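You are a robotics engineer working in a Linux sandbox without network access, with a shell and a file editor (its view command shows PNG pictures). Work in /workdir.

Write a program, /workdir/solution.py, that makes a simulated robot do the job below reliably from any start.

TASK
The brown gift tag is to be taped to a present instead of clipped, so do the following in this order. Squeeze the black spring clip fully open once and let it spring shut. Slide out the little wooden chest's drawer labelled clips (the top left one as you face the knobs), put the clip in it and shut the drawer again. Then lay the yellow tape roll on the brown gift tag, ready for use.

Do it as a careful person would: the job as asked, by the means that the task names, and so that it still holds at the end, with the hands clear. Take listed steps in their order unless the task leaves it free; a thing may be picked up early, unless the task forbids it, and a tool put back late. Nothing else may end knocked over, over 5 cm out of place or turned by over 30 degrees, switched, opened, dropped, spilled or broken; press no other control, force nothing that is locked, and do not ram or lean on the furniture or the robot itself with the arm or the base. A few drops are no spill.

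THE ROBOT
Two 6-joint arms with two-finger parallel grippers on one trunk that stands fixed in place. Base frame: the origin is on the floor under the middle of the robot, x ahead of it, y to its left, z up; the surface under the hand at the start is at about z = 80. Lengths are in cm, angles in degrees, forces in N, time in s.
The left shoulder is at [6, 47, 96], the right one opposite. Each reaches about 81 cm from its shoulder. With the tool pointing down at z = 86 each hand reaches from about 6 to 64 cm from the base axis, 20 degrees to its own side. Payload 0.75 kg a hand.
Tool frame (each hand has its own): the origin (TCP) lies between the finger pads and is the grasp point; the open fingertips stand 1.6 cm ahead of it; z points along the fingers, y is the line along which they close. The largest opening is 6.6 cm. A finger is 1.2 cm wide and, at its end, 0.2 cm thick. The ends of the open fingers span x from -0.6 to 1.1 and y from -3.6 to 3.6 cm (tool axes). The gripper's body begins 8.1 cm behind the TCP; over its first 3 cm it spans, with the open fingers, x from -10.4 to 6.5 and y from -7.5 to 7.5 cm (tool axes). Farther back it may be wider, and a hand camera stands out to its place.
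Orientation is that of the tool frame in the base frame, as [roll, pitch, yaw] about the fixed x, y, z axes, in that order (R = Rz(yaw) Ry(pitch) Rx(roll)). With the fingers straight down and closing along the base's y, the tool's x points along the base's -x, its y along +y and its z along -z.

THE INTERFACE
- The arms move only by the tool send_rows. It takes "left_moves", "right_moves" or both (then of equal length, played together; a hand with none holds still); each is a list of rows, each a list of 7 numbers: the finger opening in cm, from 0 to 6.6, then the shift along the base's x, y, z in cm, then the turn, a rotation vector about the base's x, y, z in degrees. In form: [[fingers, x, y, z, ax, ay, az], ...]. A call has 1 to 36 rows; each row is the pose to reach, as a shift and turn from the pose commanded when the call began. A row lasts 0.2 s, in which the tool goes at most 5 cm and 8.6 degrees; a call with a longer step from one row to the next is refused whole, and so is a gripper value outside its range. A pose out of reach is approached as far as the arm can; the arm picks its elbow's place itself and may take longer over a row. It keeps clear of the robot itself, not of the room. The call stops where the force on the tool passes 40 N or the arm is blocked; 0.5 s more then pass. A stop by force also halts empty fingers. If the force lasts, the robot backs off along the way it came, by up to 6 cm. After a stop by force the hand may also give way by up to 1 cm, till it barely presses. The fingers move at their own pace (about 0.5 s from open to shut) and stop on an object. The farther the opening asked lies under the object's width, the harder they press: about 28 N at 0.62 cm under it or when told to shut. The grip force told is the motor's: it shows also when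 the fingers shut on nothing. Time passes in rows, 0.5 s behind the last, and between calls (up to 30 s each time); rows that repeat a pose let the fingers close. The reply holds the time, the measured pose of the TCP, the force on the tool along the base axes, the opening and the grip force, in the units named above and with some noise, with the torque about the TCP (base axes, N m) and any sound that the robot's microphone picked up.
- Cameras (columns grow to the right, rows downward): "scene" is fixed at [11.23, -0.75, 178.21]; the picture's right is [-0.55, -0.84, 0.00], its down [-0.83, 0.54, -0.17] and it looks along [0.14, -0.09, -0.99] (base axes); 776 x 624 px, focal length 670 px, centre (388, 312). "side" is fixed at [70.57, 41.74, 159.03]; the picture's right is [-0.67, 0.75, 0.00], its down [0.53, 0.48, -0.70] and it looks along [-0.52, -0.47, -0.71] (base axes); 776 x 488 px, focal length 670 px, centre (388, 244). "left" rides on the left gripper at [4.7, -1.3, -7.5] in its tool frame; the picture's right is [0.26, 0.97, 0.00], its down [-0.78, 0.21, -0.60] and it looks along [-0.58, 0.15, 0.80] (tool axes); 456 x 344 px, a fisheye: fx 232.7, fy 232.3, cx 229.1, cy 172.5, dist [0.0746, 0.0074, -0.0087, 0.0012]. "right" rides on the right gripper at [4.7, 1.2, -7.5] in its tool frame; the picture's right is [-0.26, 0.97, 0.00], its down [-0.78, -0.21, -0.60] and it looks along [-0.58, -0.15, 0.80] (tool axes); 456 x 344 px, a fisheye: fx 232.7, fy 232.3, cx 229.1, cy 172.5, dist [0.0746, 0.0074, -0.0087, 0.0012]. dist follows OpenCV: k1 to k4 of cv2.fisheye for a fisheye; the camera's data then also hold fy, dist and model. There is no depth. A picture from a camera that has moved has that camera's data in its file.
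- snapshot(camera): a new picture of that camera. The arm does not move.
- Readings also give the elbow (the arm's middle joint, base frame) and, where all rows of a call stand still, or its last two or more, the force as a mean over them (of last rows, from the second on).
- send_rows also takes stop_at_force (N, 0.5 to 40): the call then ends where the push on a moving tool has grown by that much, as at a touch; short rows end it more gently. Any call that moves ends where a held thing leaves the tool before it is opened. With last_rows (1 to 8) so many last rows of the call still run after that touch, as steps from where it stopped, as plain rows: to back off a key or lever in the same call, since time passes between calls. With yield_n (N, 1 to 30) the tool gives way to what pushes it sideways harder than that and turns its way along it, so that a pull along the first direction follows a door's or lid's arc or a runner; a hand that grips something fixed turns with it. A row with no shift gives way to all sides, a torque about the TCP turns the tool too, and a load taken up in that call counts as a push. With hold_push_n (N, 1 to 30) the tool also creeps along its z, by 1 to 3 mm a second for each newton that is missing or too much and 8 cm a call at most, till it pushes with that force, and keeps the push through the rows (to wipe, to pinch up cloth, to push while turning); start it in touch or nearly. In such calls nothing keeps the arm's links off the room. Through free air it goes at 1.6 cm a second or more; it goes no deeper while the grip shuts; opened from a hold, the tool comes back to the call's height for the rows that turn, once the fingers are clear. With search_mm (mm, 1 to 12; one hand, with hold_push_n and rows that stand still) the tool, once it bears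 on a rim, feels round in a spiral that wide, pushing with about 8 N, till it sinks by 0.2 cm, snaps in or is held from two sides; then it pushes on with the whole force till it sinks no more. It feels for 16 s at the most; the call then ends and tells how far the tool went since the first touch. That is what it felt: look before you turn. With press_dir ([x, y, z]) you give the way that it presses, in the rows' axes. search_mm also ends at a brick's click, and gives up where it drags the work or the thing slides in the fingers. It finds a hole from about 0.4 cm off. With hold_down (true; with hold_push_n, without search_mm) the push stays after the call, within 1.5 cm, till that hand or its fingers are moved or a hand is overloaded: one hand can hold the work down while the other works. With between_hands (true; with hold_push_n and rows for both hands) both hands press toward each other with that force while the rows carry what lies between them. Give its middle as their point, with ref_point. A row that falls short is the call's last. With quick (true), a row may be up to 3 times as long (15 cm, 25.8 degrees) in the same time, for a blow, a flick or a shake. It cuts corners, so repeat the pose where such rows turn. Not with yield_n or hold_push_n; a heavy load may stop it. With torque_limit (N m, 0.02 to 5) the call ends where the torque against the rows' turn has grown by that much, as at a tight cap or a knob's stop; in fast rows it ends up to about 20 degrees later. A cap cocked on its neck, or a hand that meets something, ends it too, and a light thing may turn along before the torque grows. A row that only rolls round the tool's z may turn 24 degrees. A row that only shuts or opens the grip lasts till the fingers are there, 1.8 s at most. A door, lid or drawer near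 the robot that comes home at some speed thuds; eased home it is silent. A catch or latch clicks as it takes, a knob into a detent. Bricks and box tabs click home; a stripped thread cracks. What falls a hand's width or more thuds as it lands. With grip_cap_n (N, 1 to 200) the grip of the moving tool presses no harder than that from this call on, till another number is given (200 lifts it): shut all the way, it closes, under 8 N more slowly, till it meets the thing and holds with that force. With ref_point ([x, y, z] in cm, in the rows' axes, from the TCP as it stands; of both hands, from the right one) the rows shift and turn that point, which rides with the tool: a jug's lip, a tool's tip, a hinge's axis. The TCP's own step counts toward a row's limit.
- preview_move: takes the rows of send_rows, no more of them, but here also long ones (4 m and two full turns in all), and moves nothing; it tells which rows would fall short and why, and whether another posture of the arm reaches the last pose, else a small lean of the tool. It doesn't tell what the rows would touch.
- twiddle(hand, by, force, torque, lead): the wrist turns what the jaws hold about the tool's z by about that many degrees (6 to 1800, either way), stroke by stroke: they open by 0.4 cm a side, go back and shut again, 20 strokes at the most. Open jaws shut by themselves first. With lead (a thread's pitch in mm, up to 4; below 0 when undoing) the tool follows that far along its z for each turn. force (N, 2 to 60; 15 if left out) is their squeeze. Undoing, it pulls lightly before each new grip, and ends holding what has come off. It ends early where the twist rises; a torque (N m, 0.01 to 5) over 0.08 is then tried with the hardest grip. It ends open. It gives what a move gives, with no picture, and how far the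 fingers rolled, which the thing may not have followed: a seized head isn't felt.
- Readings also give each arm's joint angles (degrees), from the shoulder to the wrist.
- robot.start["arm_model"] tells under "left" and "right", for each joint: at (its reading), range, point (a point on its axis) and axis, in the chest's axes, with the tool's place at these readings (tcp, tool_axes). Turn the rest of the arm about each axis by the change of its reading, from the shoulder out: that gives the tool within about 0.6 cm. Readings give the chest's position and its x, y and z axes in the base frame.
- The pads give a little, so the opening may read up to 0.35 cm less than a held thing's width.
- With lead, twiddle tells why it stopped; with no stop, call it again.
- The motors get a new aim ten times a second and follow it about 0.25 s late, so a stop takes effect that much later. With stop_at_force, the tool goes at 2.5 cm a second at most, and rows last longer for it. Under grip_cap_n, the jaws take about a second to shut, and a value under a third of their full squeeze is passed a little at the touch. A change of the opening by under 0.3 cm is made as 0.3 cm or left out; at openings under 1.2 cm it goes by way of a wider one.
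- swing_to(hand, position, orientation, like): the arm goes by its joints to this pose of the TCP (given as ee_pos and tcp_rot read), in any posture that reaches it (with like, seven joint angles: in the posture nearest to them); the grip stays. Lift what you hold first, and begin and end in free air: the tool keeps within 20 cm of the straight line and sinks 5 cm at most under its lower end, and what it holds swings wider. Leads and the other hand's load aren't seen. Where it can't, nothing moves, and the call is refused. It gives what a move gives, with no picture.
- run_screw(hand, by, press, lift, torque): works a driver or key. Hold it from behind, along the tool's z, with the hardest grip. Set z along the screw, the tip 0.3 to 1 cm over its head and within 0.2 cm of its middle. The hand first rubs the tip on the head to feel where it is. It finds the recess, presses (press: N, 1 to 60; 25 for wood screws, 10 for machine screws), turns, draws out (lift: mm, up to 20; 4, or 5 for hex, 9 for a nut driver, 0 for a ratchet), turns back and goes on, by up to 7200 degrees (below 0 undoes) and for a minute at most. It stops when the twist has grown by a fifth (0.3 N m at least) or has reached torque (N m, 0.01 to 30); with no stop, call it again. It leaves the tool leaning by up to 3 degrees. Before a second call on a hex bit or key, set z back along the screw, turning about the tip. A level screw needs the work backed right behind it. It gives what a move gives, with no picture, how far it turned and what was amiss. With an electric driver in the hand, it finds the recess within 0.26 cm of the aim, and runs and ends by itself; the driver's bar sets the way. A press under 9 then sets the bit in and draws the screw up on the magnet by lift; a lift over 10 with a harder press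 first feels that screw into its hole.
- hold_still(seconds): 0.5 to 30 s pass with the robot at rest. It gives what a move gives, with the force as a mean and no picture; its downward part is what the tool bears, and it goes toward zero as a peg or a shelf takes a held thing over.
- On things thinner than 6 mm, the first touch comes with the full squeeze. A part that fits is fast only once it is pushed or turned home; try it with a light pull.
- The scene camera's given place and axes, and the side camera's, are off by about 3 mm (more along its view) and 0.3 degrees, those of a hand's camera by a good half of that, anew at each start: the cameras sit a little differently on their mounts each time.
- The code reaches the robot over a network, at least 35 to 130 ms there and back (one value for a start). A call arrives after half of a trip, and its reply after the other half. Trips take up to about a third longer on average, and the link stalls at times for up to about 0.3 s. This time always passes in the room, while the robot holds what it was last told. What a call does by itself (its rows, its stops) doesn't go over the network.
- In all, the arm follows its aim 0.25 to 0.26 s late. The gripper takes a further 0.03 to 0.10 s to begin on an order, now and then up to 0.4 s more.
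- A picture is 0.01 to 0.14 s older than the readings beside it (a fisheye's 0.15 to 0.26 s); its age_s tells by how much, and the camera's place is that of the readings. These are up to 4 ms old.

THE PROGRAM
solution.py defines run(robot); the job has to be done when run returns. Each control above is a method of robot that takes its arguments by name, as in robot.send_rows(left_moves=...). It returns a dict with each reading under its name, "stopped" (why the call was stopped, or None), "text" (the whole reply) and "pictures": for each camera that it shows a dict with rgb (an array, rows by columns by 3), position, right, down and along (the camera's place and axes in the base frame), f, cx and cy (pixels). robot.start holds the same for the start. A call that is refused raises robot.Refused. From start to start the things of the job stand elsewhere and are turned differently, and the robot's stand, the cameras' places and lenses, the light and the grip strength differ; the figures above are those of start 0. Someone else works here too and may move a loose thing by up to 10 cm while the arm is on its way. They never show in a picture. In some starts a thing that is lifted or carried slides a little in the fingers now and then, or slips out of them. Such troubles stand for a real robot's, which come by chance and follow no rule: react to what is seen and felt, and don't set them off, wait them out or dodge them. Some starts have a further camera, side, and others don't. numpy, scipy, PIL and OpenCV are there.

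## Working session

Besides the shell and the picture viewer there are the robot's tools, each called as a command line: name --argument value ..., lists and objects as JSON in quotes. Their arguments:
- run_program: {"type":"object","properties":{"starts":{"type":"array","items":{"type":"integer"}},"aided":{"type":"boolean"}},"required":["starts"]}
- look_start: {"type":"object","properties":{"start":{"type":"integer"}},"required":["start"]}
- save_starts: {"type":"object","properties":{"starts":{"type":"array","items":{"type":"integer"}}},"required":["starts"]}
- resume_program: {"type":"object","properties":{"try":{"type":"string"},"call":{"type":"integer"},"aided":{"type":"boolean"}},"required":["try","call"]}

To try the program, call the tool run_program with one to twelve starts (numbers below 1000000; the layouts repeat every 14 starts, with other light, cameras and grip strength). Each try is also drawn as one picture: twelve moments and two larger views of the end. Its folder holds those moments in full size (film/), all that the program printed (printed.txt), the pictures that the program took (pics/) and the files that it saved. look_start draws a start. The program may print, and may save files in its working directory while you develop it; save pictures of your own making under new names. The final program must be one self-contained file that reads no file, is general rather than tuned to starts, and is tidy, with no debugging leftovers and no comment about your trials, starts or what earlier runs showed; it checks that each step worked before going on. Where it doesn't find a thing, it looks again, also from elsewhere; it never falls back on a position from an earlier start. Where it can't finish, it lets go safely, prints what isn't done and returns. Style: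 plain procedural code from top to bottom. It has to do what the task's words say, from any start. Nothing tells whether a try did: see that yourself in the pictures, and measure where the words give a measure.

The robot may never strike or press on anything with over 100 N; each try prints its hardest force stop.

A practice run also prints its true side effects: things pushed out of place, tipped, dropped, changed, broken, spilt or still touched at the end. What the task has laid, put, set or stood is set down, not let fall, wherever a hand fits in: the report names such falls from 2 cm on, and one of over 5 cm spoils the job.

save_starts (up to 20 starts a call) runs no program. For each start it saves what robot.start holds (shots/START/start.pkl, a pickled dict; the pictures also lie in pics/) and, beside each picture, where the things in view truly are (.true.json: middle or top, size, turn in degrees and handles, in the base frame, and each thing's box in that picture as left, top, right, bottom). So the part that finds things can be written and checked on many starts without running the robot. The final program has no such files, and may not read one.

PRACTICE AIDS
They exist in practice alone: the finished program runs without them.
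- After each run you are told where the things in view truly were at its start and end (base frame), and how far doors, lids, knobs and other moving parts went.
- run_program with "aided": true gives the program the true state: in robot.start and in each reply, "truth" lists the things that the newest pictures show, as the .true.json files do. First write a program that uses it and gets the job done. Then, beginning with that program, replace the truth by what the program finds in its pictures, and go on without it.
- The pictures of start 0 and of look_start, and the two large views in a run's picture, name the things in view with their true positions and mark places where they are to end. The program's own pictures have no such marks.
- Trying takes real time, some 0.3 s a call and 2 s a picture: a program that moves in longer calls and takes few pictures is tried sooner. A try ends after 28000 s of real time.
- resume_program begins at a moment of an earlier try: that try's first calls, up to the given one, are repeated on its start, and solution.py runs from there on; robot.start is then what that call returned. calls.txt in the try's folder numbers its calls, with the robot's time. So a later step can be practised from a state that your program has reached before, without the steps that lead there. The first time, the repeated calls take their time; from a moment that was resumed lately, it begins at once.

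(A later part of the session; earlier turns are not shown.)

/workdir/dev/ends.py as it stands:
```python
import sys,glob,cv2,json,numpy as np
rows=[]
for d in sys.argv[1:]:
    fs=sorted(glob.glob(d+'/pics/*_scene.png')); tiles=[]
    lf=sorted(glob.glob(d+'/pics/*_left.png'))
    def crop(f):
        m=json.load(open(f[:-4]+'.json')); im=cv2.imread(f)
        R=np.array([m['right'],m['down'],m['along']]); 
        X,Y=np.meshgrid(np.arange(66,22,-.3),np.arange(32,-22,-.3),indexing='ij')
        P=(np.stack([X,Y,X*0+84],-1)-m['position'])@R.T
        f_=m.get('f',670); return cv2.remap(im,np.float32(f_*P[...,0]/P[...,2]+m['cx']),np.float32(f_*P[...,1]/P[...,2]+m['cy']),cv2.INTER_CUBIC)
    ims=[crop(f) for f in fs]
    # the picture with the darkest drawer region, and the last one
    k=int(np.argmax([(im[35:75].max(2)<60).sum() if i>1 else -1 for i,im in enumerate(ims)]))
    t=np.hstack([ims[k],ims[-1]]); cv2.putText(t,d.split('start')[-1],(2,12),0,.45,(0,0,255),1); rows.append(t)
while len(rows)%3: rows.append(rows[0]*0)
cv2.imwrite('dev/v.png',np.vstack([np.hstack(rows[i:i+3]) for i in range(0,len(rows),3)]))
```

View /workdir/dev/v.png

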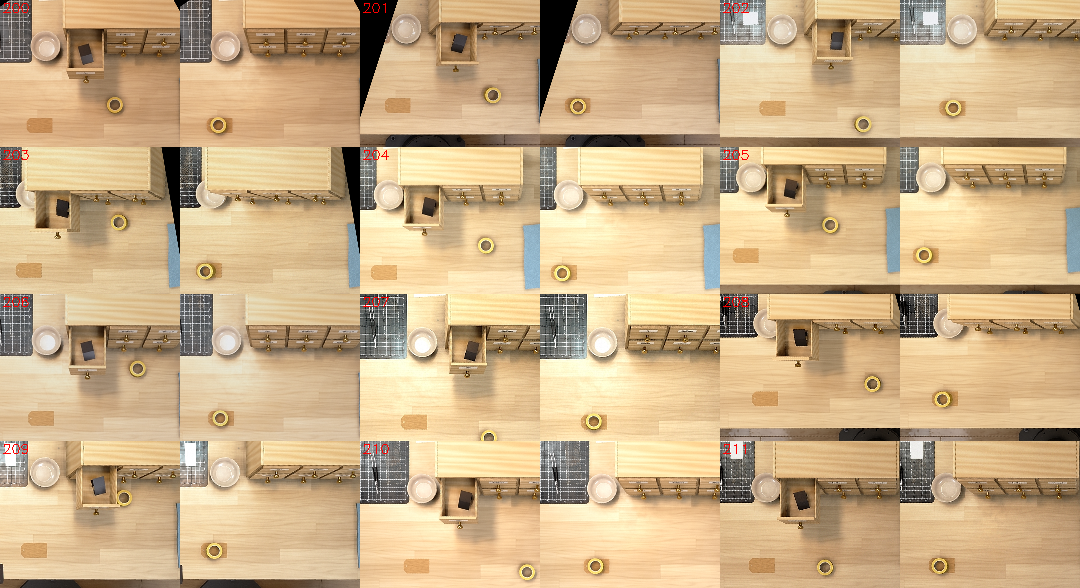

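run_program --starts '[1402,7003,21011,50413,98765,123456,250007,333334,480121,612348,777777,900019]'

```text
start 1402: the program ran to its end; ended at 280 s after 152 calls; force stops 0; side effects: none; picture: runs/024_start1402/film.png
truly, at the start (base frame, cm): spring clip jaw middle [34.1, 21.0, 81.2], turned to -0.0 degrees (shut 0.0, open 28.0); clips drawer middle [61.6, 5.8, 90.9], slid to 0.0 (shut 0.0, open 10.5); spring clip middle [34.1, 21.0, 80.6], turned -90.0 degrees; yellow paper tape roll middle [30.8, -15.2, 80.7], turned 39.0 degrees; kraft gift tag middle [34.0, 21.0, 80.0], turned -90.0 degrees; wiping cloth middle [39.3, -32.7, 80.3], its own corners [[28.6, -23.0, 80.4], [29.4, -42.7, 80.3], [49.3, -42.0, 80.3], [48.5, -22.3, 80.4]], 100% lying open; scrap dish middle [57.5, 18.5, 81.5], turned -90.0 degrees
truly, at the end (base frame, cm): spring clip jaw middle [62.7, 5.3, 90.2], turned to -0.0 degrees (shut 0.0, open 28.0); clips drawer middle [61.6, 5.8, 90.9], slid to -0.0 (shut 0.0, open 10.5); spring clip middle [62.7, 5.3, 89.6], turned -95.0 degrees; yellow paper tape roll middle [33.9, 21.0, 80.8], turned 60.0 degrees; kraft gift tag middle [34.1, 20.9, 80.0], turned -90.0 degrees; wiping cloth middle [39.3, -32.7, 80.3], its own corners [[28.6, -23.0, 80.4], [29.4, -42.7, 80.3], [49.3, -42.0, 80.3], [48.5, -22.3, 80.4]], 100% lying open; big acorn mask middle [57.2, 52.5, 80.2], turned -80.0 degrees; round acorn mask middle [60.9, 50.1, 80.2], turned -80.0 degrees
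truly, parts that move: spring clip jaw turns from 0 (shut) to 28 (open) degrees: -0 at the start, -0 to 28 on the way, -0 at the end; clips drawer slides from 0 (shut) to 105 (open) mm: 0 at the start, 0 to 104.7 on the way, -0 at the end; tweezers leg turns from 0 (shut) to 4 (open) degrees: -0 at the start, -0 to -0 on the way, -0 at the end; buttons drawer slides from 0 (shut) to 105 (open) mm: 0 at the start, 0 to 0 on the way, 0 at the end; thread drawer slides from 0 (shut) to 105 (open) mm: 0 at the start, 0 to 0 on the way, 0 at the end; magnets drawer slides from 0 (shut) to 105 (open) mm: 0 at the start, 0 to 0 on the way, 0 at the end; blocks drawer slides from 0 (shut) to 105 (open) mm: 0 at the start, 0 to 0 on the way, 0 at the end; masks drawer slides from 0 (shut) to 105 (open) mm: 0 at the start, 0 to 0 on the way, 0 at the end
The job is done.

start 7003: the program ran to its end; ended at 263 s after 149 calls; force stops 0; side effects: none; picture: runs/024_start7003/film.png
truly, at the start (base frame, cm): spring clip jaw middle [29.1, 21.0, 81.2], turned to -0.0 degrees (shut 0.0, open 28.0); clips drawer middle [56.6, 5.8, 90.9], slid to 0.0 (shut 0.0, open 10.5); spring clip middle [29.1, 21.0, 80.6], turned -90.0 degrees; yellow paper tape roll middle [43.8, -16.1, 80.7], turned 48.0 degrees; kraft gift tag middle [29.0, 21.0, 80.0], turned -90.0 degrees; wiping cloth middle [34.3, -32.7, 80.3], its own corners [[23.6, -23.0, 80.4], [24.4, -42.7, 80.3], [44.3, -42.0, 80.3], [43.5, -22.3, 80.4]], 100% lying open; scrap dish middle [52.5, 18.5, 81.5], turned -90.0 degrees
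truly, at the end (base frame, cm): clips drawer middle [56.5, 5.7, 90.9], slid to -0.0 (shut 0.0, open 10.5); yellow paper tape roll middle [28.7, 21.3, 80.8], turned 47.0 degrees; kraft gift tag middle [29.0, 21.2, 80.0], turned -91.0 degrees; wiping cloth middle [34.3, -32.7, 80.3], its own corners [[23.6, -23.0, 80.4], [24.4, -42.7, 80.3], [44.3, -42.0, 80.3], [43.5, -22.3, 80.4]], 100% lying open; bent tweezers middle [57.7, 33.3, 81.0], turned 7.0 degrees; tweezers leg middle [57.3, 33.9, 80.7], turned to -0.0 degrees (shut 0.0, open 4.0); beech leaf mask middle [58.4, 48.2, 80.2], turned -80.0 degrees; leaf card middle [58.0, 51.1, 80.2], turned -80.0 degrees; thread drawer middle [56.6, -15.8, 90.9], slid to 0.0 (shut 0.0, open 10.5); birch leaf mask middle [59.0, 52.2, 80.2], turned -80.0 degrees; scrap dish middle [52.5, 18.5, 81.5], turned -90.0 degrees
truly, parts that move: spring clip jaw turns from 0 (shut) to 28 (open) degrees: -0 at the start, -0 to 28 on the way, -0 at the end; clips drawer slides from 0 (shut) to 105 (open) mm: 0 at the start, 0 to 101.5 on the way, -0 at the end; tweezers leg turns from 0 (shut) to 4 (open) degrees: -0 at the start, -0 to -0 on the way, -0 at the end; buttons drawer slides from 0 (shut) to 105 (open) mm: 0 at the start, 0 to 0 on the way, 0 at the end; thread drawer slides from 0 (shut) to 105 (open) mm: 0 at the start, 0 to 0 on the way, 0 at the end; magnets drawer slides from 0 (shut) to 105 (open) mm: 0 at the start, 0 to 0 on the way, 0 at the end; blocks drawer slides from 0 (shut) to 105 (open) mm: 0 at the start, 0 to 0.1 on the way, 0.1 at the end; masks drawer slides from 0 (shut) to 105 (open) mm: 0 at the start, 0 to 0.1 on the way, 0.1 at the end
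The job is done.

start 21011: the program ran to its end; ended at 244 s after 131 calls; force stops 0; side effects: none; picture: runs/024_start21011/film.png
truly, at the start (base frame, cm): spring clip jaw middle [29.1, 16.0, 81.2], turned to -0.0 degrees (shut 0.0, open 28.0); clips drawer middle [56.6, 0.8, 90.9], slid to 0.0 (shut 0.0, open 10.5); spring clip middle [29.1, 16.0, 80.6], turned -90.0 degrees; yellow paper tape roll middle [23.8, -6.9, 80.7], turned 12.0 degrees; kraft gift tag middle [29.0, 16.0, 80.0], turned -90.0 degrees; wiping cloth middle [34.3, -37.7, 80.3], its own corners [[23.6, -28.0, 80.4], [24.4, -47.7, 80.3], [44.3, -47.0, 80.3], [43.5, -27.3, 80.4]], 100% lying open; scrap dish middle [52.5, 13.5, 81.5], turned -90.0 degrees; bent tweezers middle [57.7, 28.3, 81.0], turned 7.0 degrees; tweezers leg middle [57.3, 28.9, 80.7], turned to -0.0 degrees (shut 0.0, open 4.0); blocks drawer middle [56.6, 0.8, 83.0], slid to 0.0 (shut 0.0, open 10.5); thread drawer middle [56.6, -20.8, 90.9], slid to 0.0 (shut 0.0, open 10.5)
truly, at the end (base frame, cm): spring clip jaw middle [57.2, -0.3, 90.2], turned to -0.0 degrees (shut 0.0, open 28.0); clips drawer middle [56.6, 0.7, 90.9], slid to -0.0 (shut 0.0, open 10.5); spring clip middle [57.2, -0.3, 89.6], turned -105.0 degrees; yellow paper tape roll middle [28.9, 16.1, 80.8], turned 23.0 degrees; kraft gift tag middle [29.0, 16.0, 80.0], turned -90.0 degrees; wiping cloth middle [34.3, -37.7, 80.3], its own corners [[23.6, -28.0, 80.4], [24.4, -47.7, 80.3], [44.3, -47.0, 80.3], [43.5, -27.3, 80.4]], 100% lying open; big acorn mask middle [52.2, 47.5, 80.2], turned -80.0 degrees; thread drawer middle [56.6, -20.8, 90.9], slid to 0.0 (shut 0.0, open 10.5); leaf card middle [58.0, 46.1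, 80.2], turned -80.0 degrees; beech leaf mask middle [58.4, 43.2, 80.2], turned -80.0 degrees; birch leaf mask middle [59.0, 47.2, 80.2], turned -80.0 degrees; bent tweezers middle [57.7, 28.3, 81.0], turned 7.0 degrees; tweezers leg middle [57.3, 28.9, 80.7], turned to -0.0 degrees (shut 0.0, open 4.0); maple leaf mask middle [62.6, 44.8, 80.2], turned -80.0 degrees; masks drawer middle [56.6, -20.8, 83.0], slid to 0.0 (shut 0.0, open 10.5)
truly, parts that move: spring clip jaw turns from 0 (shut) to 28 (open) degrees: -0 at the start, -0 to 28 on the way, -0 at the end; clips drawer slides from 0 (shut) to 105 (open) mm: 0 at the start, 0 to 102.9 on the way, -0 at the end; tweezers leg turns from 0 (shut) to 4 (open) degrees: -0 at the start, -0 to -0 on the way, -0 at the end; blocks drawer slides from 0 (shut) to 105 (open) mm: 0 at the start, 0 to 0 on the way, 0 at the end; thread drawer slides from 0 (shut) to 105 (open) mm: 0 at the start, 0 to 0 on the way, 0 at the end; buttons drawer slides from 0 (shut) to 105 (open) mm: 0 at the start, 0 to 0 on the way, 0 at the end; magnets drawer slides from 0 (shut) to 105 (open) mm: 0 at the start, 0 to 0 on the way, 0 at the end; masks drawer slides from 0 (shut) to 105 (open) mm: 0 at the start, 0 to 0 on the way, 0 at the end
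The job is done.

start 50413: the program ran to its end; ended at 295 s after 165 calls; force stops 0; side effects: none; picture: runs/024_start50413/film.png
truly, at the start (base frame, cm): spring clip jaw middle [34.1, 21.0, 81.2], turned to -0.0 degrees (shut 0.0, open 28.0); clips drawer middle [61.6, 5.8, 90.9], slid to 0.0 (shut 0.0, open 10.5); spring clip middle [34.1, 21.0, 80.6], turned -90.0 degrees; yellow paper tape roll middle [50.0, -5.9, 80.7], turned 120.0 degrees; kraft gift tag middle [34.0, 21.0, 80.0], turned -90.0 degrees; buttons drawer middle [61.6, -5.0, 90.9], slid to 0.0 (shut 0.0, open 10.5); thread drawer middle [61.6, -15.8, 90.9], slid to 0.0 (shut 0.0, open 10.5); wiping cloth middle [39.3, -32.7, 80.3], its own corners [[28.6, -23.0, 80.4], [29.4, -42.8, 80.3], [49.3, -42.0, 80.3], [48.5, -22.3, 80.4]], 100% lying open
truly, at the end (base frame, cm): spring clip jaw middle [62.2, 4.7, 90.2], turned to -0.0 degrees (shut 0.0, open 28.0); clips drawer middle [61.6, 5.7, 90.9], slid to -0.0 (shut 0.0, open 10.5); spring clip middle [62.2, 4.7, 89.6], turned -103.0 degrees; yellow paper tape roll middle [33.9, 20.7, 80.8], turned 119.0 degrees; kraft gift tag middle [34.0, 21.0, 80.0], turned -90.0 degrees; wiping cloth middle [39.3, -32.7, 80.3], its own corners [[28.6, -23.0, 80.4], [29.4, -42.8, 80.3], [49.3, -42.0, 80.3], [48.5, -22.3, 80.4]], 100% lying open; bent tweezers middle [62.7, 33.3, 81.0], turned 7.0 degrees; tweezers leg middle [62.3, 33.9, 80.7], turned to -0.0 degrees (shut 0.0, open 4.0)
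truly, parts that move: spring clip jaw turns from 0 (shut) to 28 (open) degrees: -0 at the start, -0 to 28 on the way, -0 at the end; clips drawer slides from 0 (shut) to 105 (open) mm: 0 at the start, 0 to 104.5 on the way, -0 at the end; buttons drawer slides from 0 (shut) to 105 (open) mm: 0 at the start, 0 to 0 on the way, 0 at the end; thread drawer slides from 0 (shut) to 105 (open) mm: 0 at the start, 0 to 0 on the way, 0 at the end; tweezers leg turns from 0 (shut) to 4 (open) degrees: -0 at the start, -0 to -0 on the way, -0 at the end; magnets drawer slides from 0 (shut) to 105 (open) mm: 0 at the start, 0 to 0 on the way, 0 at the end; masks drawer slides from 0 (shut) to 105 (open) mm: 0 at the start, 0 to 0 on the way, 0 at the end; blocks drawer slides from 0 (shut) to 105 (open) mm: 0 at the start, 0 to 0 on the way, 0 at the end
While squeezing the clip: the clip slipped out of the left hand.
The job is done.

start 98765: the program ran to its end; ended at 237 s after 133 calls; force stops 0; side effects: none; picture: runs/024_start98765/film.png
truly, at the start (base frame, cm): spring clip jaw middle [34.1, 26.0, 81.2], turned to -0.0 degrees (shut 0.0, open 28.0); clips drawer middle [61.6, 10.8, 90.9], slid to 0.0 (shut 0.0, open 10.5); spring clip middle [34.1, 26.0, 80.6], turned -90.0 degrees; yellow paper tape roll middle [43.3, -0.3, 80.7], turned -104.0 degrees; kraft gift tag middle [34.0, 26.0, 80.0], turned -90.0 degrees; wiping cloth middle [39.3, -27.7, 80.3], its own corners [[28.6, -18.0, 80.4], [29.4, -37.7, 80.3], [49.3, -37.0, 80.3], [48.5, -17.3, 80.4]], 100% lying open; scrap dish middle [57.5, 23.5, 81.5], turned -90.0 degrees
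truly, at the end (base frame, cm): spring clip jaw middle [62.1, 10.0, 90.2], turned to -0.0 degrees (shut 0.0, open 28.0); clips drawer middle [61.5, 10.7, 90.9], slid to 0.03 (shut 0.0, open 10.5); yellow paper tape roll middle [33.7, 26.2, 80.8], turned -94.0 degrees; kraft gift tag middle [34.0, 26.0, 80.0], turned -90.0 degrees; wiping cloth middle [39.3, -27.7, 80.3], its own corners [[28.6, -18.0, 80.4], [29.4, -37.7, 80.3], [49.3, -37.0, 80.3], [48.5, -17.3, 80.4]], 100% lying open; big acorn mask middle [57.2, 57.5, 80.2], turned -80.0 degrees; bent tweezers middle [62.7, 38.3, 81.0], turned 7.0 degrees; scrap dish middle [57.5, 23.5, 81.5], turned -90.0 degrees; tweezers leg middle [62.3, 38.9, 80.7], turned to -0.0 degrees (shut 0.0, open 4.0)
truly, parts that move: spring clip jaw turns from 0 (shut) to 28 (open) degrees: -0 at the start, -0 to 28 on the way, -0 at the end; clips drawer slides from 0 (shut) to 105 (open) mm: 0 at the start, 0 to 101.6 on the way, 0.3 at the end; tweezers leg turns from 0 (shut) to 4 (open) degrees: -0 at the start, -0 to -0 on the way, -0 at the end; buttons drawer slides from 0 (shut) to 105 (open) mm: 0 at the start, 0 to 0 on the way, 0 at the end; thread drawer slides from 0 (shut) to 105 (open) mm: 0 at the start, 0 to 0 on the way, 0 at the end; magnets drawer slides from 0 (shut) to 105 (open) mm: 0 at the start, 0 to 0 on the way, 0 at the end; masks drawer slides from 0 (shut) to 105 (open) mm: 0 at the start, 0 to 0 on the way, 0 at the end; blocks drawer slides from 0 (shut) to 105 (open) mm: 0 at the start, 0 to 0.1 on the way, 0.1 at the end
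The job is done.

start 123456: the program ran to its end; ended at 246 s after 132 calls; force stops 0; side effects: none; picture: runs/024_start123456/film.png
truly, at the start (base frame, cm): spring clip jaw middle [29.1, 21.0, 81.2], turned to -0.0 degrees (shut 0.0, open 28.0); clips drawer middle [56.6, 5.8, 90.9], slid to 0.0 (shut 0.0, open 10.5); spring clip middle [29.1, 21.0, 80.6], turned -90.0 degrees; yellow paper tape roll middle [35.0, -2.4, 80.7], turned 61.0 degrees; kraft gift tag middle [29.0, 21.0, 80.0], turned -90.0 degrees; buttons drawer middle [56.6, -5.0, 90.9], slid to 0.0 (shut 0.0, open 10.5); thread drawer middle [56.6, -15.8, 90.9], slid to 0.0 (shut 0.0, open 10.5); scrap dish middle [52.5, 18.5, 81.5], turned -90.0 degrees; little drawer chest middle [59.0, -5.0, 88.2], turned -90.0 degrees; magnets drawer middle [56.6, -5.0, 83.0], slid to 0.0 (shut 0.0, open 10.5); wiping cloth middle [34.3, -32.7, 80.3], its own corners [[23.6, -23.0, 80.4], [24.4, -42.7, 80.3], [44.3, -42.0, 80.3], [43.5, -22.3, 80.4]], 100% lying open; masks drawer middle [56.6, -15.8, 83.0], slid to 0.0 (shut 0.0, open 10.5); blocks drawer middle [56.6, 5.8, 83.0], slid to 0.0 (shut 0.0, open 10.5)
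truly, at the end (base frame, cm): spring clip jaw middle [57.3, 5.9, 90.2], turned to -0.0 degrees (shut 0.0, open 28.0); clips drawer middle [56.6, 5.8, 90.9], slid to -0.0 (shut 0.0, open 10.5); spring clip middle [57.3, 5.9, 89.6], turned -75.0 degrees; yellow paper tape roll middle [28.8, 21.1, 80.8], turned 71.0 degrees; kraft gift tag middle [29.1, 21.0, 80.0], turned -90.0 degrees; wiping cloth middle [34.3, -32.7, 80.3], its own corners [[23.6, -23.0, 80.4], [24.4, -42.7, 80.3], [44.3, -42.0, 80.3], [43.5, -22.3, 80.4]], 100% lying open; big acorn mask middle [52.2, 52.5, 80.2], turned -80.0 degrees; slim acorn mask middle [54.7, 51.8, 80.2], turned -80.0 degrees; round acorn mask middle [55.9, 50.1, 80.2], turned -80.0 degrees; bent tweezers middle [57.7, 33.3, 81.0], turned 7.0 degrees; tweezers leg middle [57.3, 33.9, 80.7], turned to -0.0 degrees (shut 0.0, open 4.0); beech leaf mask middle [58.4, 48.2, 80.2], turned -80.0 degrees; leaf card middle [58.0, 51.1, 80.2], turned -80.0 degrees; birch leaf mask middle [59.0, 52.2, 80.2], turned -80.0 degrees; scrap dish middle [52.5, 18.5, 81.5], turned -90.0 degrees; thread drawer middle [56.5, -15.8, 90.9], slid to 0.0 (shut 0.0, open 10.5)
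truly, parts that move: spring clip jaw turns from 0 (shut) to 28 (open) degrees: -0 at the start, -0 to 28 on the way, -0 at the end; clips drawer slides from 0 (shut) to 105 (open) mm: 0 at the start, 0 to 103.3 on the way, -0 at the end; buttons drawer slides from 0 (shut) to 105 (open) mm: 0 at the start, 0 to 0 on the way, 0 at the end; thread drawer slides from 0 (shut) to 105 (open) mm: 0 at the start, 0 to 0 on the way, 0 at the end; magnets drawer slides from 0 (shut) to 105 (open) mm: 0 at the start, 0 to 0 on the way, 0 at the end; masks drawer slides from 0 (shut) to 105 (open) mm: 0 at the start, 0 to 0 on the way, 0 at the end; blocks drawer slides from 0 (shut) to 105 (open) mm: 0 at the start, 0 to 0 on the way, 0 at the end; tweezers leg turns from 0 (shut) to 4 (open) degrees: -0 at the start, -0 to -0 on the way, -0 at the end
The job is done.

start 250007: the program ran to its end; ended at 240 s after 132 calls; force stops 0; side effects: none; picture: runs/024_start250007/film.png
truly, at the start (base frame, cm): spring clip jaw middle [34.1, 26.0, 81.2], turned to -0.0 degrees (shut 0.0, open 28.0); clips drawer middle [61.6, 10.8, 90.9], slid to 0.0 (shut 0.0, open 10.5); spring clip middle [34.1, 26.0, 80.6], turned -90.0 degrees; yellow paper tape roll middle [43.3, -0.3, 80.7], turned -104.0 degrees; kraft gift tag middle [34.0, 26.0, 80.0], turned -90.0 degrees; wiping cloth middle [39.3, -27.7, 80.3], its own corners [[28.6, -18.0, 80.4], [29.4, -37.7, 80.3], [49.3, -37.0, 80.3], [48.5, -17.3, 80.4]], 100% lying open; scrap dish middle [57.5, 23.5, 81.5], turned -90.0 degrees
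truly, at the end (base frame, cm): spring clip jaw middle [62.1, 10.1, 90.2], turned to -0.0 degrees (shut 0.0, open 28.0); clips drawer middle [61.5, 10.7, 90.9], slid to -0.0 (shut 0.0, open 10.5); spring clip middle [62.1, 10.1, 89.6], turned -104.0 degrees; yellow paper tape roll middle [34.2, 26.1, 80.8], turned -94.0 degrees; kraft gift tag middle [34.1, 26.2, 80.0], turned -90.0 degrees; wiping cloth middle [39.3, -27.7, 80.3], its own corners [[28.6, -18.0, 80.4], [29.4, -37.7, 80.3], [49.3, -37.0, 80.3], [48.5, -17.3, 80.4]], 100% lying open; big acorn mask middle [57.2, 57.5, 80.2], turned -80.0 degrees; bent tweezers middle [62.7, 38.3, 81.0], turned 7.0 degrees; scrap dish middle [57.5, 23.5, 81.5], turned -90.0 degrees; tweezers leg middle [62.3, 38.9, 80.7], turned to -0.0 degrees (shut 0.0, open 4.0)
truly, parts that move: spring clip jaw turns from 0 (shut) to 28 (open) degrees: -0 at the start, -0 to 28 on the way, -0 at the end; clips drawer slides from 0 (shut) to 105 (open) mm: 0 at the start, 0 to 101.3 on the way, -0 at the end; tweezers leg turns from 0 (shut) to 4 (open) degrees: -0 at the start, -0 to -0 on the way, -0 at the end; buttons drawer slides from 0 (shut) to 105 (open) mm: 0 at the start, 0 to 0 on the way, 0 at the end; thread drawer slides from 0 (shut) to 105 (open) mm: 0 at the start, 0 to 0.1 on the way, 0.1 at the end; magnets drawer slides from 0 (shut) to 105 (open) mm: 0 at the start, 0 to 0 on the way, 0 at the end; masks drawer slides from 0 (shut) to 105 (open) mm: 0 at the start, 0 to 0 on the way, 0 at the end; blocks drawer slides from 0 (shut) to 105 (open) mm: 0 at the start, 0 to 0 on the way, 0 at the end
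The job is done.

start 333334: the program ran to its end; ended at 235 s after 132 calls; force stops 0; side effects: none; picture: runs/024_start333334/film.png
truly, at the start (base frame, cm): spring clip jaw middle [29.1, 26.0, 81.2], turned to -0.0 degrees (shut 0.0, open 28.0); clips drawer middle [56.6, 10.8, 90.9], slid to 0.0 (shut 0.0, open 10.5); spring clip middle [29.1, 26.0, 80.6], turned -90.0 degrees; yellow paper tape roll middle [37.2, -5.9, 80.7], turned -154.0 degrees; kraft gift tag middle [29.0, 26.0, 80.0], turned -90.0 degrees; wiping cloth middle [34.3, -27.7, 80.3], its own corners [[23.6, -18.0, 80.4], [24.4, -37.7, 80.3], [44.3, -37.0, 80.3], [43.5, -17.3, 80.4]], 100% lying open; scrap dish middle [52.5, 23.5, 81.5], turned -90.0 degrees
truly, at the end (base frame, cm): spring clip jaw middle [57.3, 10.0, 90.2], turned to -0.0 degrees (shut 0.0, open 28.0); clips drawer middle [56.6, 10.7, 90.9], slid to -0.0 (shut 0.0, open 10.5); spring clip middle [57.3, 10.0, 89.6], turned -105.0 degrees; yellow paper tape roll middle [29.0, 26.0, 80.8], turned -144.0 degrees; kraft gift tag middle [29.0, 26.0, 80.0], turned -90.0 degrees; wiping cloth middle [34.3, -27.7, 80.3], its own corners [[23.6, -18.0, 80.4], [24.4, -37.7, 80.3], [44.3, -37.0, 80.3], [43.5, -17.3, 80.4]], 100% lying open; bent tweezers middle [57.7, 38.3, 81.0], turned 7.0 degrees; tweezers leg middle [57.3, 38.9, 80.7], turned to -0.0 degrees (shut 0.0, open 4.0); scrap dish middle [52.5, 23.5, 81.5], turned -90.0 degrees; beech leaf mask middle [58.4, 53.2, 80.2], turned -80.0 degrees; leaf card middle [58.0, 56.1, 80.2], turned -80.0 degrees; woodgrain stamp middle [62.0, 33.2, 80.4], turned -87.0 degrees
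truly, parts that move: spring clip jaw turns from 0 (shut) to 28 (open) degrees: -0 at the start, -0 to 28 on the way, -0 at the end; clips drawer slides from 0 (shut) to 105 (open) mm: 0 at the start, 0 to 102.1 on the way, -0 at the end; tweezers leg turns from 0 (shut) to 4 (open) degrees: -0 at the start, -0 to -0 on the way, -0 at the end; buttons drawer slides from 0 (shut) to 105 (open) mm: 0 at the start, 0 to 0 on the way, 0 at the end; thread drawer slides from 0 (shut) to 105 (open) mm: 0 at the start, 0 to 0.1 on the way, 0.1 at the end; magnets drawer slides from 0 (shut) to 105 (open) mm: 0 at the start, 0 to 0 on the way, 0 at the end; masks drawer slides from 0 (shut) to 105 (open) mm: 0 at the start, 0 to 0 on the way, 0 at the end; blocks drawer slides from 0 (shut) to 105 (open) mm: 0 at the start, 0 to 0 on the way, 0 at the end
The job is done.

start 480121: the program ran to its end; ended at 242 s after 133 calls; force stops 0; side effects: none; picture: runs/024_start480121/film.png
truly, at the start (base frame, cm): spring clip jaw middle [34.1, 21.0, 81.2], turned to -0.0 degrees (shut 0.0, open 28.0); clips drawer middle [61.6, 5.8, 90.9], slid to 0.0 (shut 0.0, open 10.5); spring clip middle [34.1, 21.0, 80.6], turned -90.0 degrees; yellow paper tape roll middle [37.3, -8.2, 80.7], turned -109.0 degrees; kraft gift tag middle [34.0, 21.0, 80.0], turned -90.0 degrees; buttons drawer middle [61.6, -5.0, 90.9], slid to 0.0 (shut 0.0, open 10.5); thread drawer middle [61.6, -15.8, 90.9], slid to 0.0 (shut 0.0, open 10.5); wiping cloth middle [39.3, -32.7, 80.3], its own corners [[28.6, -23.0, 80.4], [29.4, -42.7, 80.3], [49.3, -42.0, 80.3], [48.5, -22.3, 80.4]], 100% lying open; scrap dish middle [57.5, 18.5, 81.5], turned -90.0 degrees
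truly, at the end (base frame, cm): spring clip jaw middle [62.2, 4.8, 90.2], turned to -0.0 degrees (shut 0.0, open 28.0); clips drawer middle [61.6, 5.8, 90.9], slid to -0.0 (shut 0.0, open 10.5); spring clip middle [62.2, 4.8, 89.6], turned -103.0 degrees; yellow paper tape roll middle [33.7, 21.0, 80.8], turned -99.0 degrees; kraft gift tag middle [34.0, 21.0, 80.0], turned -90.0 degrees; wiping cloth middle [39.3, -32.7, 80.3], its own corners [[28.6, -23.0, 80.4], [29.4, -42.7, 80.3], [49.3, -42.0, 80.3], [48.5, -22.3, 80.4]], 100% lying open; big acorn mask middle [57.2, 52.5, 80.2], turned -80.0 degrees; round acorn mask middle [60.9, 50.1, 80.2], turned -80.0 degrees; bent tweezers middle [62.7, 33.3, 81.0], turned 7.0 degrees; tweezers leg middle [62.3, 33.9, 80.7], turned to -0.0 degrees (shut 0.0, open 4.0)
truly, parts that move: spring clip jaw turns from 0 (shut) to 28 (open) degrees: -0 at the start, -0 to 28 on the way, -0 at the end; clips drawer slides from 0 (shut) to 105 (open) mm: 0 at the start, 0 to 102.8 on the way, -0 at the end; buttons drawer slides from 0 (shut) to 105 (open) mm: 0 at the start, 0 to 0 on the way, 0 at the end; thread drawer slides from 0 (shut) to 105 (open) mm: 0 at the start, 0 to 0 on the way, 0 at the end; tweezers leg turns from 0 (shut) to 4 (open) degrees: -0 at the start, -0 to -0 on the way, -0 at the end; magnets drawer slides from 0 (shut) to 105 (open) mm: 0 at the start, 0 to 0 on the way, 0 at the end; blocks drawer slides from 0 (shut) to 105 (open) mm: 0 at the start, 0 to 0 on the way, 0 at the end; masks drawer slides from 0 (shut) to 105 (open) mm: 0 at the start, 0 to 0 on the way, 0 at the end
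The job is done.

start 612348: the program ran to its end; ended at 279 s after 160 calls; force stops 0; side effects: none; picture: runs/024_start612348/film.png
truly, at the start (base frame, cm): spring clip jaw middle [34.1, 21.0, 81.2], turned to -0.0 degrees (shut 0.0, open 28.0); clips drawer middle [61.6, 5.8, 90.9], slid to 0.0 (shut 0.0, open 10.5); spring clip middle [34.1, 21.0, 80.6], turned -90.0 degrees; yellow paper tape roll middle [30.8, -15.2, 80.7], turned 39.0 degrees; kraft gift tag middle [34.0, 21.0, 80.0], turned -90.0 degrees; buttons drawer middle [61.6, -5.0, 90.9], slid to 0.0 (shut 0.0, open 10.5); thread drawer middle [61.6, -15.8, 90.9], slid to 0.0 (shut 0.0, open 10.5); scrap dish middle [57.5, 18.5, 81.5], turned -90.0 degrees; wiping cloth middle [39.3, -32.7, 80.3], its own corners [[28.6, -23.0, 80.4], [29.4, -42.7, 80.3], [49.3, -42.0, 80.3], [48.5, -22.3, 80.4]], 100% lying open
truly, at the end (base frame, cm): spring clip jaw middle [62.7, 5.0, 90.2], turned to -0.0 degrees (shut 0.0, open 28.0); clips drawer middle [61.6, 5.8, 90.9], slid to -0.0 (shut 0.0, open 10.5); spring clip middle [62.7, 5.0, 89.6], turned -95.0 degrees; yellow paper tape roll middle [34.0, 21.0, 80.8], turned 58.0 degrees; kraft gift tag middle [34.0, 21.0, 80.0], turned -90.0 degrees; wiping cloth middle [39.3, -32.7, 80.3], its own corners [[28.6, -23.0, 80.4], [29.4, -42.7, 80.3], [49.3, -42.0, 80.3], [48.5, -22.3, 80.4]], 100% lying open; bent tweezers middle [62.7, 33.3, 81.0], turned 7.0 degrees
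truly, parts that move: spring clip jaw turns from 0 (shut) to 28 (open) degrees: -0 at the start, -0 to 28 on the way, -0 at the end; clips drawer slides from 0 (shut) to 105 (open) mm: 0 at the start, 0 to 101.2 on the way, -0 at the end; buttons drawer slides from 0 (shut) to 105 (open) mm: 0 at the start, 0 to 0 on the way, 0 at the end; thread drawer slides from 0 (shut) to 105 (open) mm: 0 at the start, 0 to 0 on the way, 0 at the end; tweezers leg turns from 0 (shut) to 4 (open) degrees: -0 at the start, -0 to -0 on the way, -0 at the end; magnets drawer slides from 0 (shut) to 105 (open) mm: 0 at the start, 0 to 0 on the way, 0 at the end; blocks drawer slides from 0 (shut) to 105 (open) mm: 0 at the start, 0 to 0 on the way, 0 at the end; masks drawer slides from 0 (shut) to 105 (open) mm: 0 at the start, 0 to 0 on the way, 0 at the end
The job is done.

start 777777: the program ran to its end; ended at 236 s after 131 calls; force stops 0; side effects: none; picture: runs/024_start777777/film.png
truly, at the start (base frame, cm): spring clip jaw middle [29.1, 26.0, 81.2], turned to -0.0 degrees (shut 0.0, open 28.0); clips drawer middle [56.6, 10.8, 90.9], slid to 0.0 (shut 0.0, open 10.5); spring clip middle [29.1, 26.0, 80.6], turned -90.0 degrees; yellow paper tape roll middle [43.9, -2.6, 80.7], turned 106.0 degrees; kraft gift tag middle [29.0, 26.0, 80.0], turned -90.0 degrees; wiping cloth middle [34.3, -27.7, 80.3], its own corners [[23.6, -18.0, 80.4], [24.4, -37.7, 80.3], [44.3, -37.0, 80.3], [43.5, -17.3, 80.4]], 100% lying open; scrap dish middle [52.5, 23.5, 81.5], turned -90.0 degrees; buttons drawer middle [56.6, 0.0, 90.9], slid to 0.0 (shut 0.0, open 10.5); blocks drawer middle [56.6, 10.8, 83.0], slid to 0.0 (shut 0.0, open 10.5)
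truly, at the end (base frame, cm): spring clip jaw middle [57.2, 11.2, 90.2], turned to -0.0 degrees (shut 0.0, open 28.0); clips drawer middle [56.6, 10.8, 90.9], slid to -0.0 (shut 0.0, open 10.5); yellow paper tape roll middle [28.7, 26.1, 80.8], turned 117.0 degrees; kraft gift tag middle [29.0, 26.0, 80.0], turned -90.0 degrees; wiping cloth middle [34.3, -27.7, 80.3], its own corners [[23.6, -18.0, 80.4], [24.4, -37.7, 80.3], [44.3, -37.0, 80.3], [43.5, -17.3, 80.4]], 100% lying open; bent tweezers middle [57.7, 38.3, 81.0], turned 7.0 degrees; tweezers leg middle [57.3, 38.9, 80.7], turned to -0.0 degrees (shut 0.0, open 4.0); scrap dish middle [52.5, 23.5, 81.5], turned -90.0 degrees; beech leaf mask middle [58.4, 53.2, 80.2], turned -80.0 degrees; leaf card middle [58.0, 56.1, 80.2], turned -80.0 degrees; birch leaf mask middle [59.0, 57.2, 80.2], turned -80.0 degrees; woodgrain stamp middle [62.0, 33.2, 80.4], turned -87.0 degrees
truly, parts that move: spring clip jaw turns from 0 (shut) to 28 (open) degrees: -0 at the start, -0 to 28 on the way, -0 at the end; clips drawer slides from 0 (shut) to 105 (open) mm: 0 at the start, 0 to 101.6 on the way, -0 at the end; buttons drawer slides from 0 (shut) to 105 (open) mm: 0 at the start, 0 to 0 on the way, 0 at the end; blocks drawer slides from 0 (shut) to 105 (open) mm: 0 at the start, 0 to 0 on the way, 0 at the end; tweezers leg turns from 0 (shut) to 4 (open) degrees: -0 at the start, -0 to -0 on the way, -0 at the end; thread drawer slides from 0 (shut) to 105 (open) mm: 0 at the start, 0 to 0 on the way, 0 at the end; magnets drawer slides from 0 (shut) to 105 (open) mm: 0 at the start, 0 to 0 on the way, 0 at the end; masks drawer slides from 0 (shut) to 105 (open) mm: 0 at the start, 0 to 0 on the way,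 0 at the end
The job is done.

start 900019: the program ran to its end; ended at 234 s after 133 calls; force stops 0; side effects: none; picture: runs/024_start900019/film.png
truly, at the start (base frame, cm): spring clip jaw middle [29.1, 21.0, 81.2], turned to -0.0 degrees (shut 0.0, open 28.0); clips drawer middle [56.6, 5.8, 90.9], slid to 0.0 (shut 0.0, open 10.5); spring clip middle [29.1, 21.0, 80.6], turned -90.0 degrees; inside of the clips drawer top [58.6, 5.8, 89.1], turned -90.0 degrees; yellow paper tape roll middle [28.4, 1.0, 80.7], turned -114.0 degrees; kraft gift tag middle [29.0, 21.0, 80.0], turned -90.0 degrees; buttons drawer middle [56.6, -5.0, 90.9], slid to 0.0 (shut 0.0, open 10.5); thread drawer middle [56.6, -15.8, 90.9], slid to 0.0 (shut 0.0, open 10.5); scrap dish middle [52.5, 18.5, 81.5], turned -90.0 degrees; little drawer chest middle [59.0, -5.0, 88.2], turned -90.0 degrees; magnets drawer middle [56.6, -5.0, 83.0], slid to 0.0 (shut 0.0, open 10.5); wiping cloth middle [34.3, -32.7, 80.3], its own corners [[23.6, -23.0, 80.4], [24.4, -42.8, 80.3], [44.3, -42.0, 80.3], [43.5, -22.3, 80.4]], 100% lying open; masks drawer middle [56.6, -15.8, 83.0], slid to 0.0 (shut 0.0, open 10.5); blocks drawer middle [56.6, 5.8, 83.0], slid to 0.0 (shut 0.0, open 10.5)
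truly, at the end (base frame, cm): spring clip jaw middle [57.5, 5.8, 90.2], turned to -0.0 degrees (shut 0.0, open 28.0); clips drawer middle [56.6, 5.7, 90.9], slid to -0.0 (shut 0.0, open 10.5); spring clip middle [57.5, 5.8, 89.6], turned -74.0 degrees; yellow paper tape roll middle [28.7, 21.1, 80.8], turned -104.0 degrees; kraft gift tag middle [29.0, 21.0, 80.0], turned -90.0 degrees; wiping cloth middle [34.3, -32.7, 80.3], its own corners [[23.6, -23.0, 80.4], [24.4, -42.8, 80.3], [44.3, -42.0, 80.3], [43.5, -22.3, 80.4]], 100% lying open; big acorn mask middle [52.2, 52.5, 80.2], turned -80.0 degrees; round acorn mask middle [55.9, 50.1, 80.2], turned -80.0 degrees; bent tweezers middle [57.7, 33.3, 81.0], turned 7.0 degrees; tweezers leg middle [57.3, 33.9, 80.7], turned to -0.0 degrees (shut 0.0, open 4.0); beech leaf mask middle [58.4, 48.2, 80.2], turned -80.0 degrees; leaf card middle [58.0, 51.1, 80.2], turned -80.0 degrees; birch leaf mask middle [59.0, 52.2, 80.2], turned -80.0 degrees; scrap dish middle [52.5, 18.5, 81.5], turned -90.0 degrees; thread drawer middle [56.6, -15.9, 90.9], slid to 0.01 (shut 0.0, open 10.5); maple leaf mask middle [62.6, 49.8, 80.2], turned -80.0 degrees
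truly, parts that move: spring clip jaw turns from 0 (shut) to 28 (open) degrees: -0 at the start, -0 to 28 on the way, -0 at the end; clips drawer slides from 0 (shut) to 105 (open) mm: 0 at the start, 0 to 105 on the way, -0 at the end; buttons drawer slides from 0 (shut) to 105 (open) mm: 0 at the start, 0 to 0 on the way, 0 at the end; thread drawer slides from 0 (shut) to 105 (open) mm: 0 at the start, 0 to 0.1 on the way, 0.1 at the end; magnets drawer slides from 0 (shut) to 105 (open) mm: 0 at the start, 0 to 0 on the way, 0 at the end; masks drawer slides from 0 (shut) to 105 (open) mm: 0 at the start, 0 to 0 on the way, 0 at the end; blocks drawer slides from 0 (shut) to 105 (open) mm: 0 at the start, 0 to 0 on the way, 0 at the end; tweezers leg turns from 0 (shut) to 4 (open) degrees: -0 at the start, -0 to -0 on the way, -0 at the end
The job is done.
```

```bash
cd /workdir && python dev/ends.py runs/024_* && python - <<'E'
import cv2,numpy as np
a=cv2.imread('/workdir/dev/v.png')
f=[cv2.imread('/workdir/runs/%s/film.png'%r)[:600] for r in('024_start50413','023_start202')]
cv2.imwrite('/workdir/dev/v2.png',np.vstack(f))
E
md5sum solution.py; grep -i -n "thud\|left the tool\|stopp" runs/024_*/calls.txt runs/023_*/calls.txt | cut -c1-220 | head
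```

```text
30ed6bc1cb9fc2f56c704a3ab953b011  solution.py
```

View /workdir/dev/v.png

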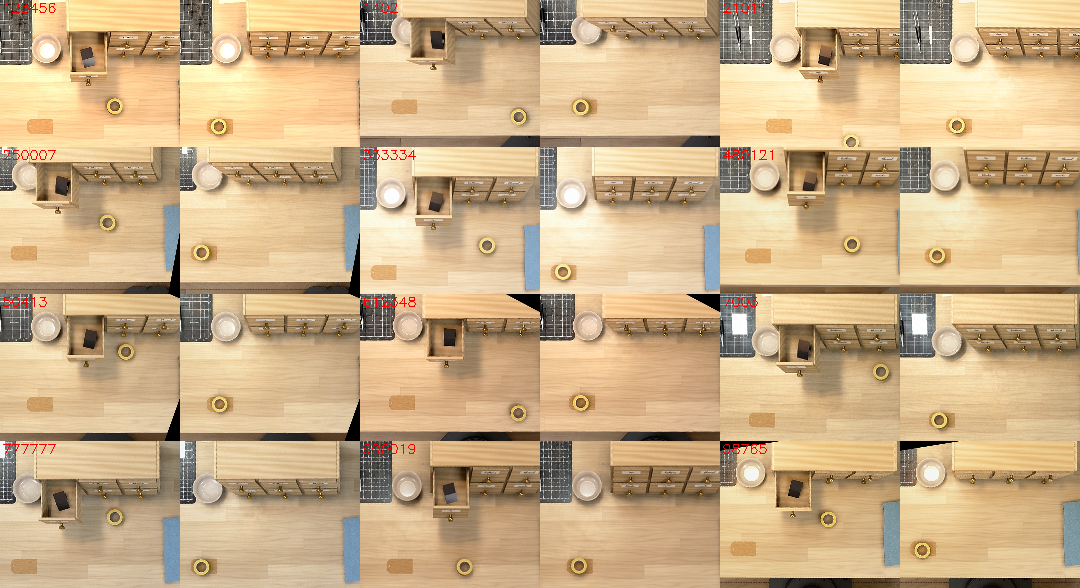

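View /workdir/dev/v2.png

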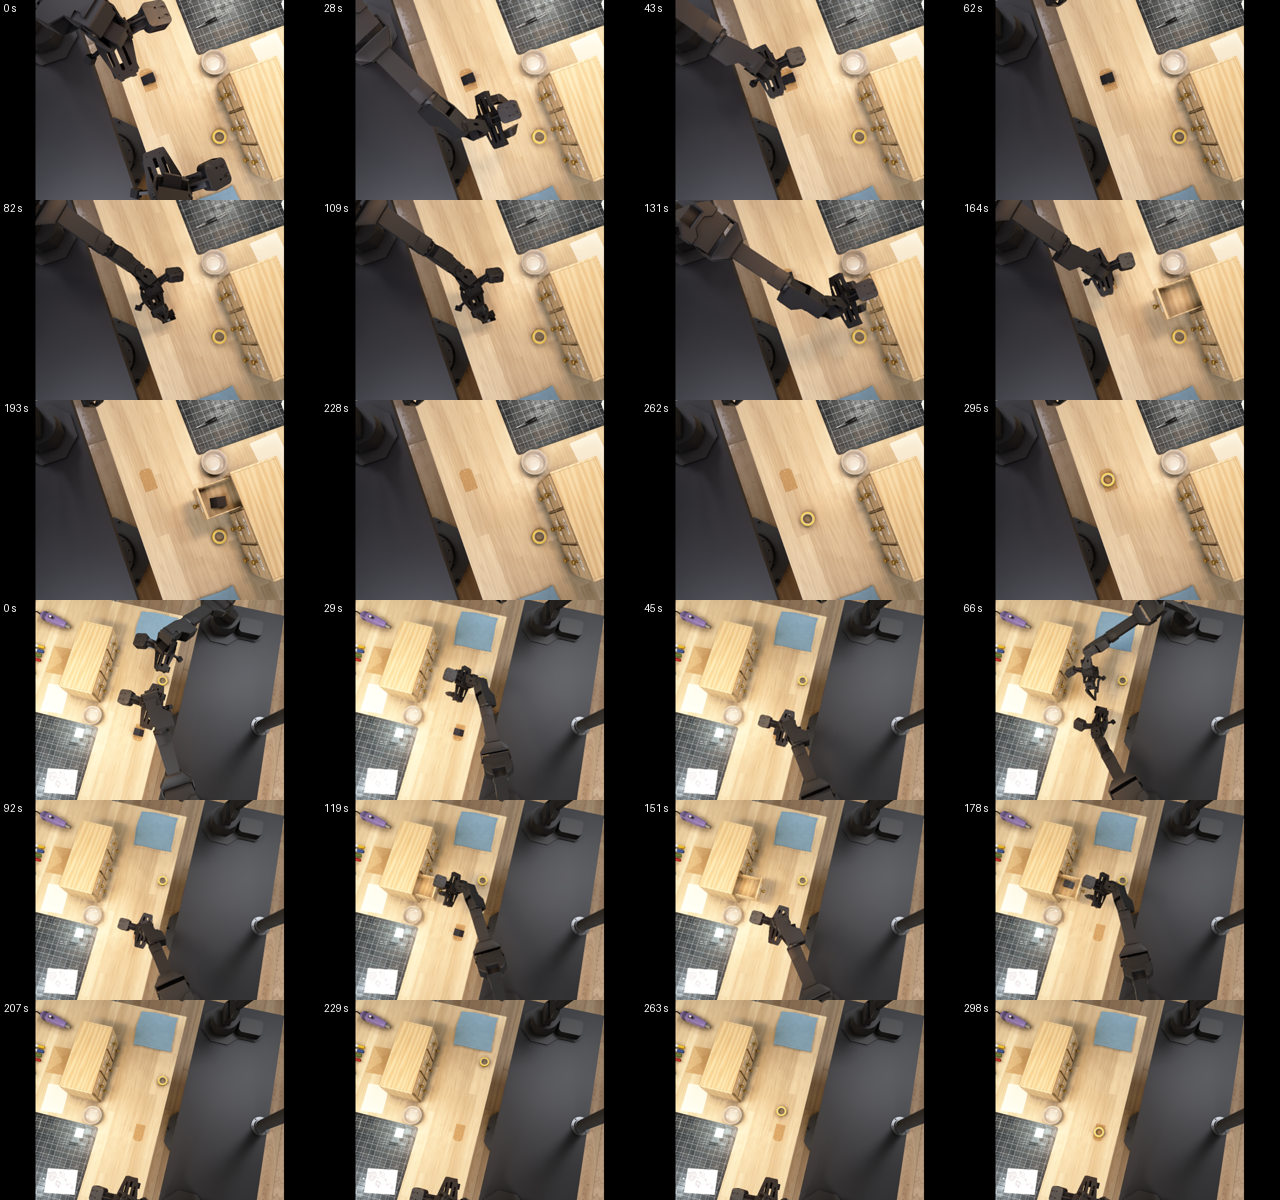

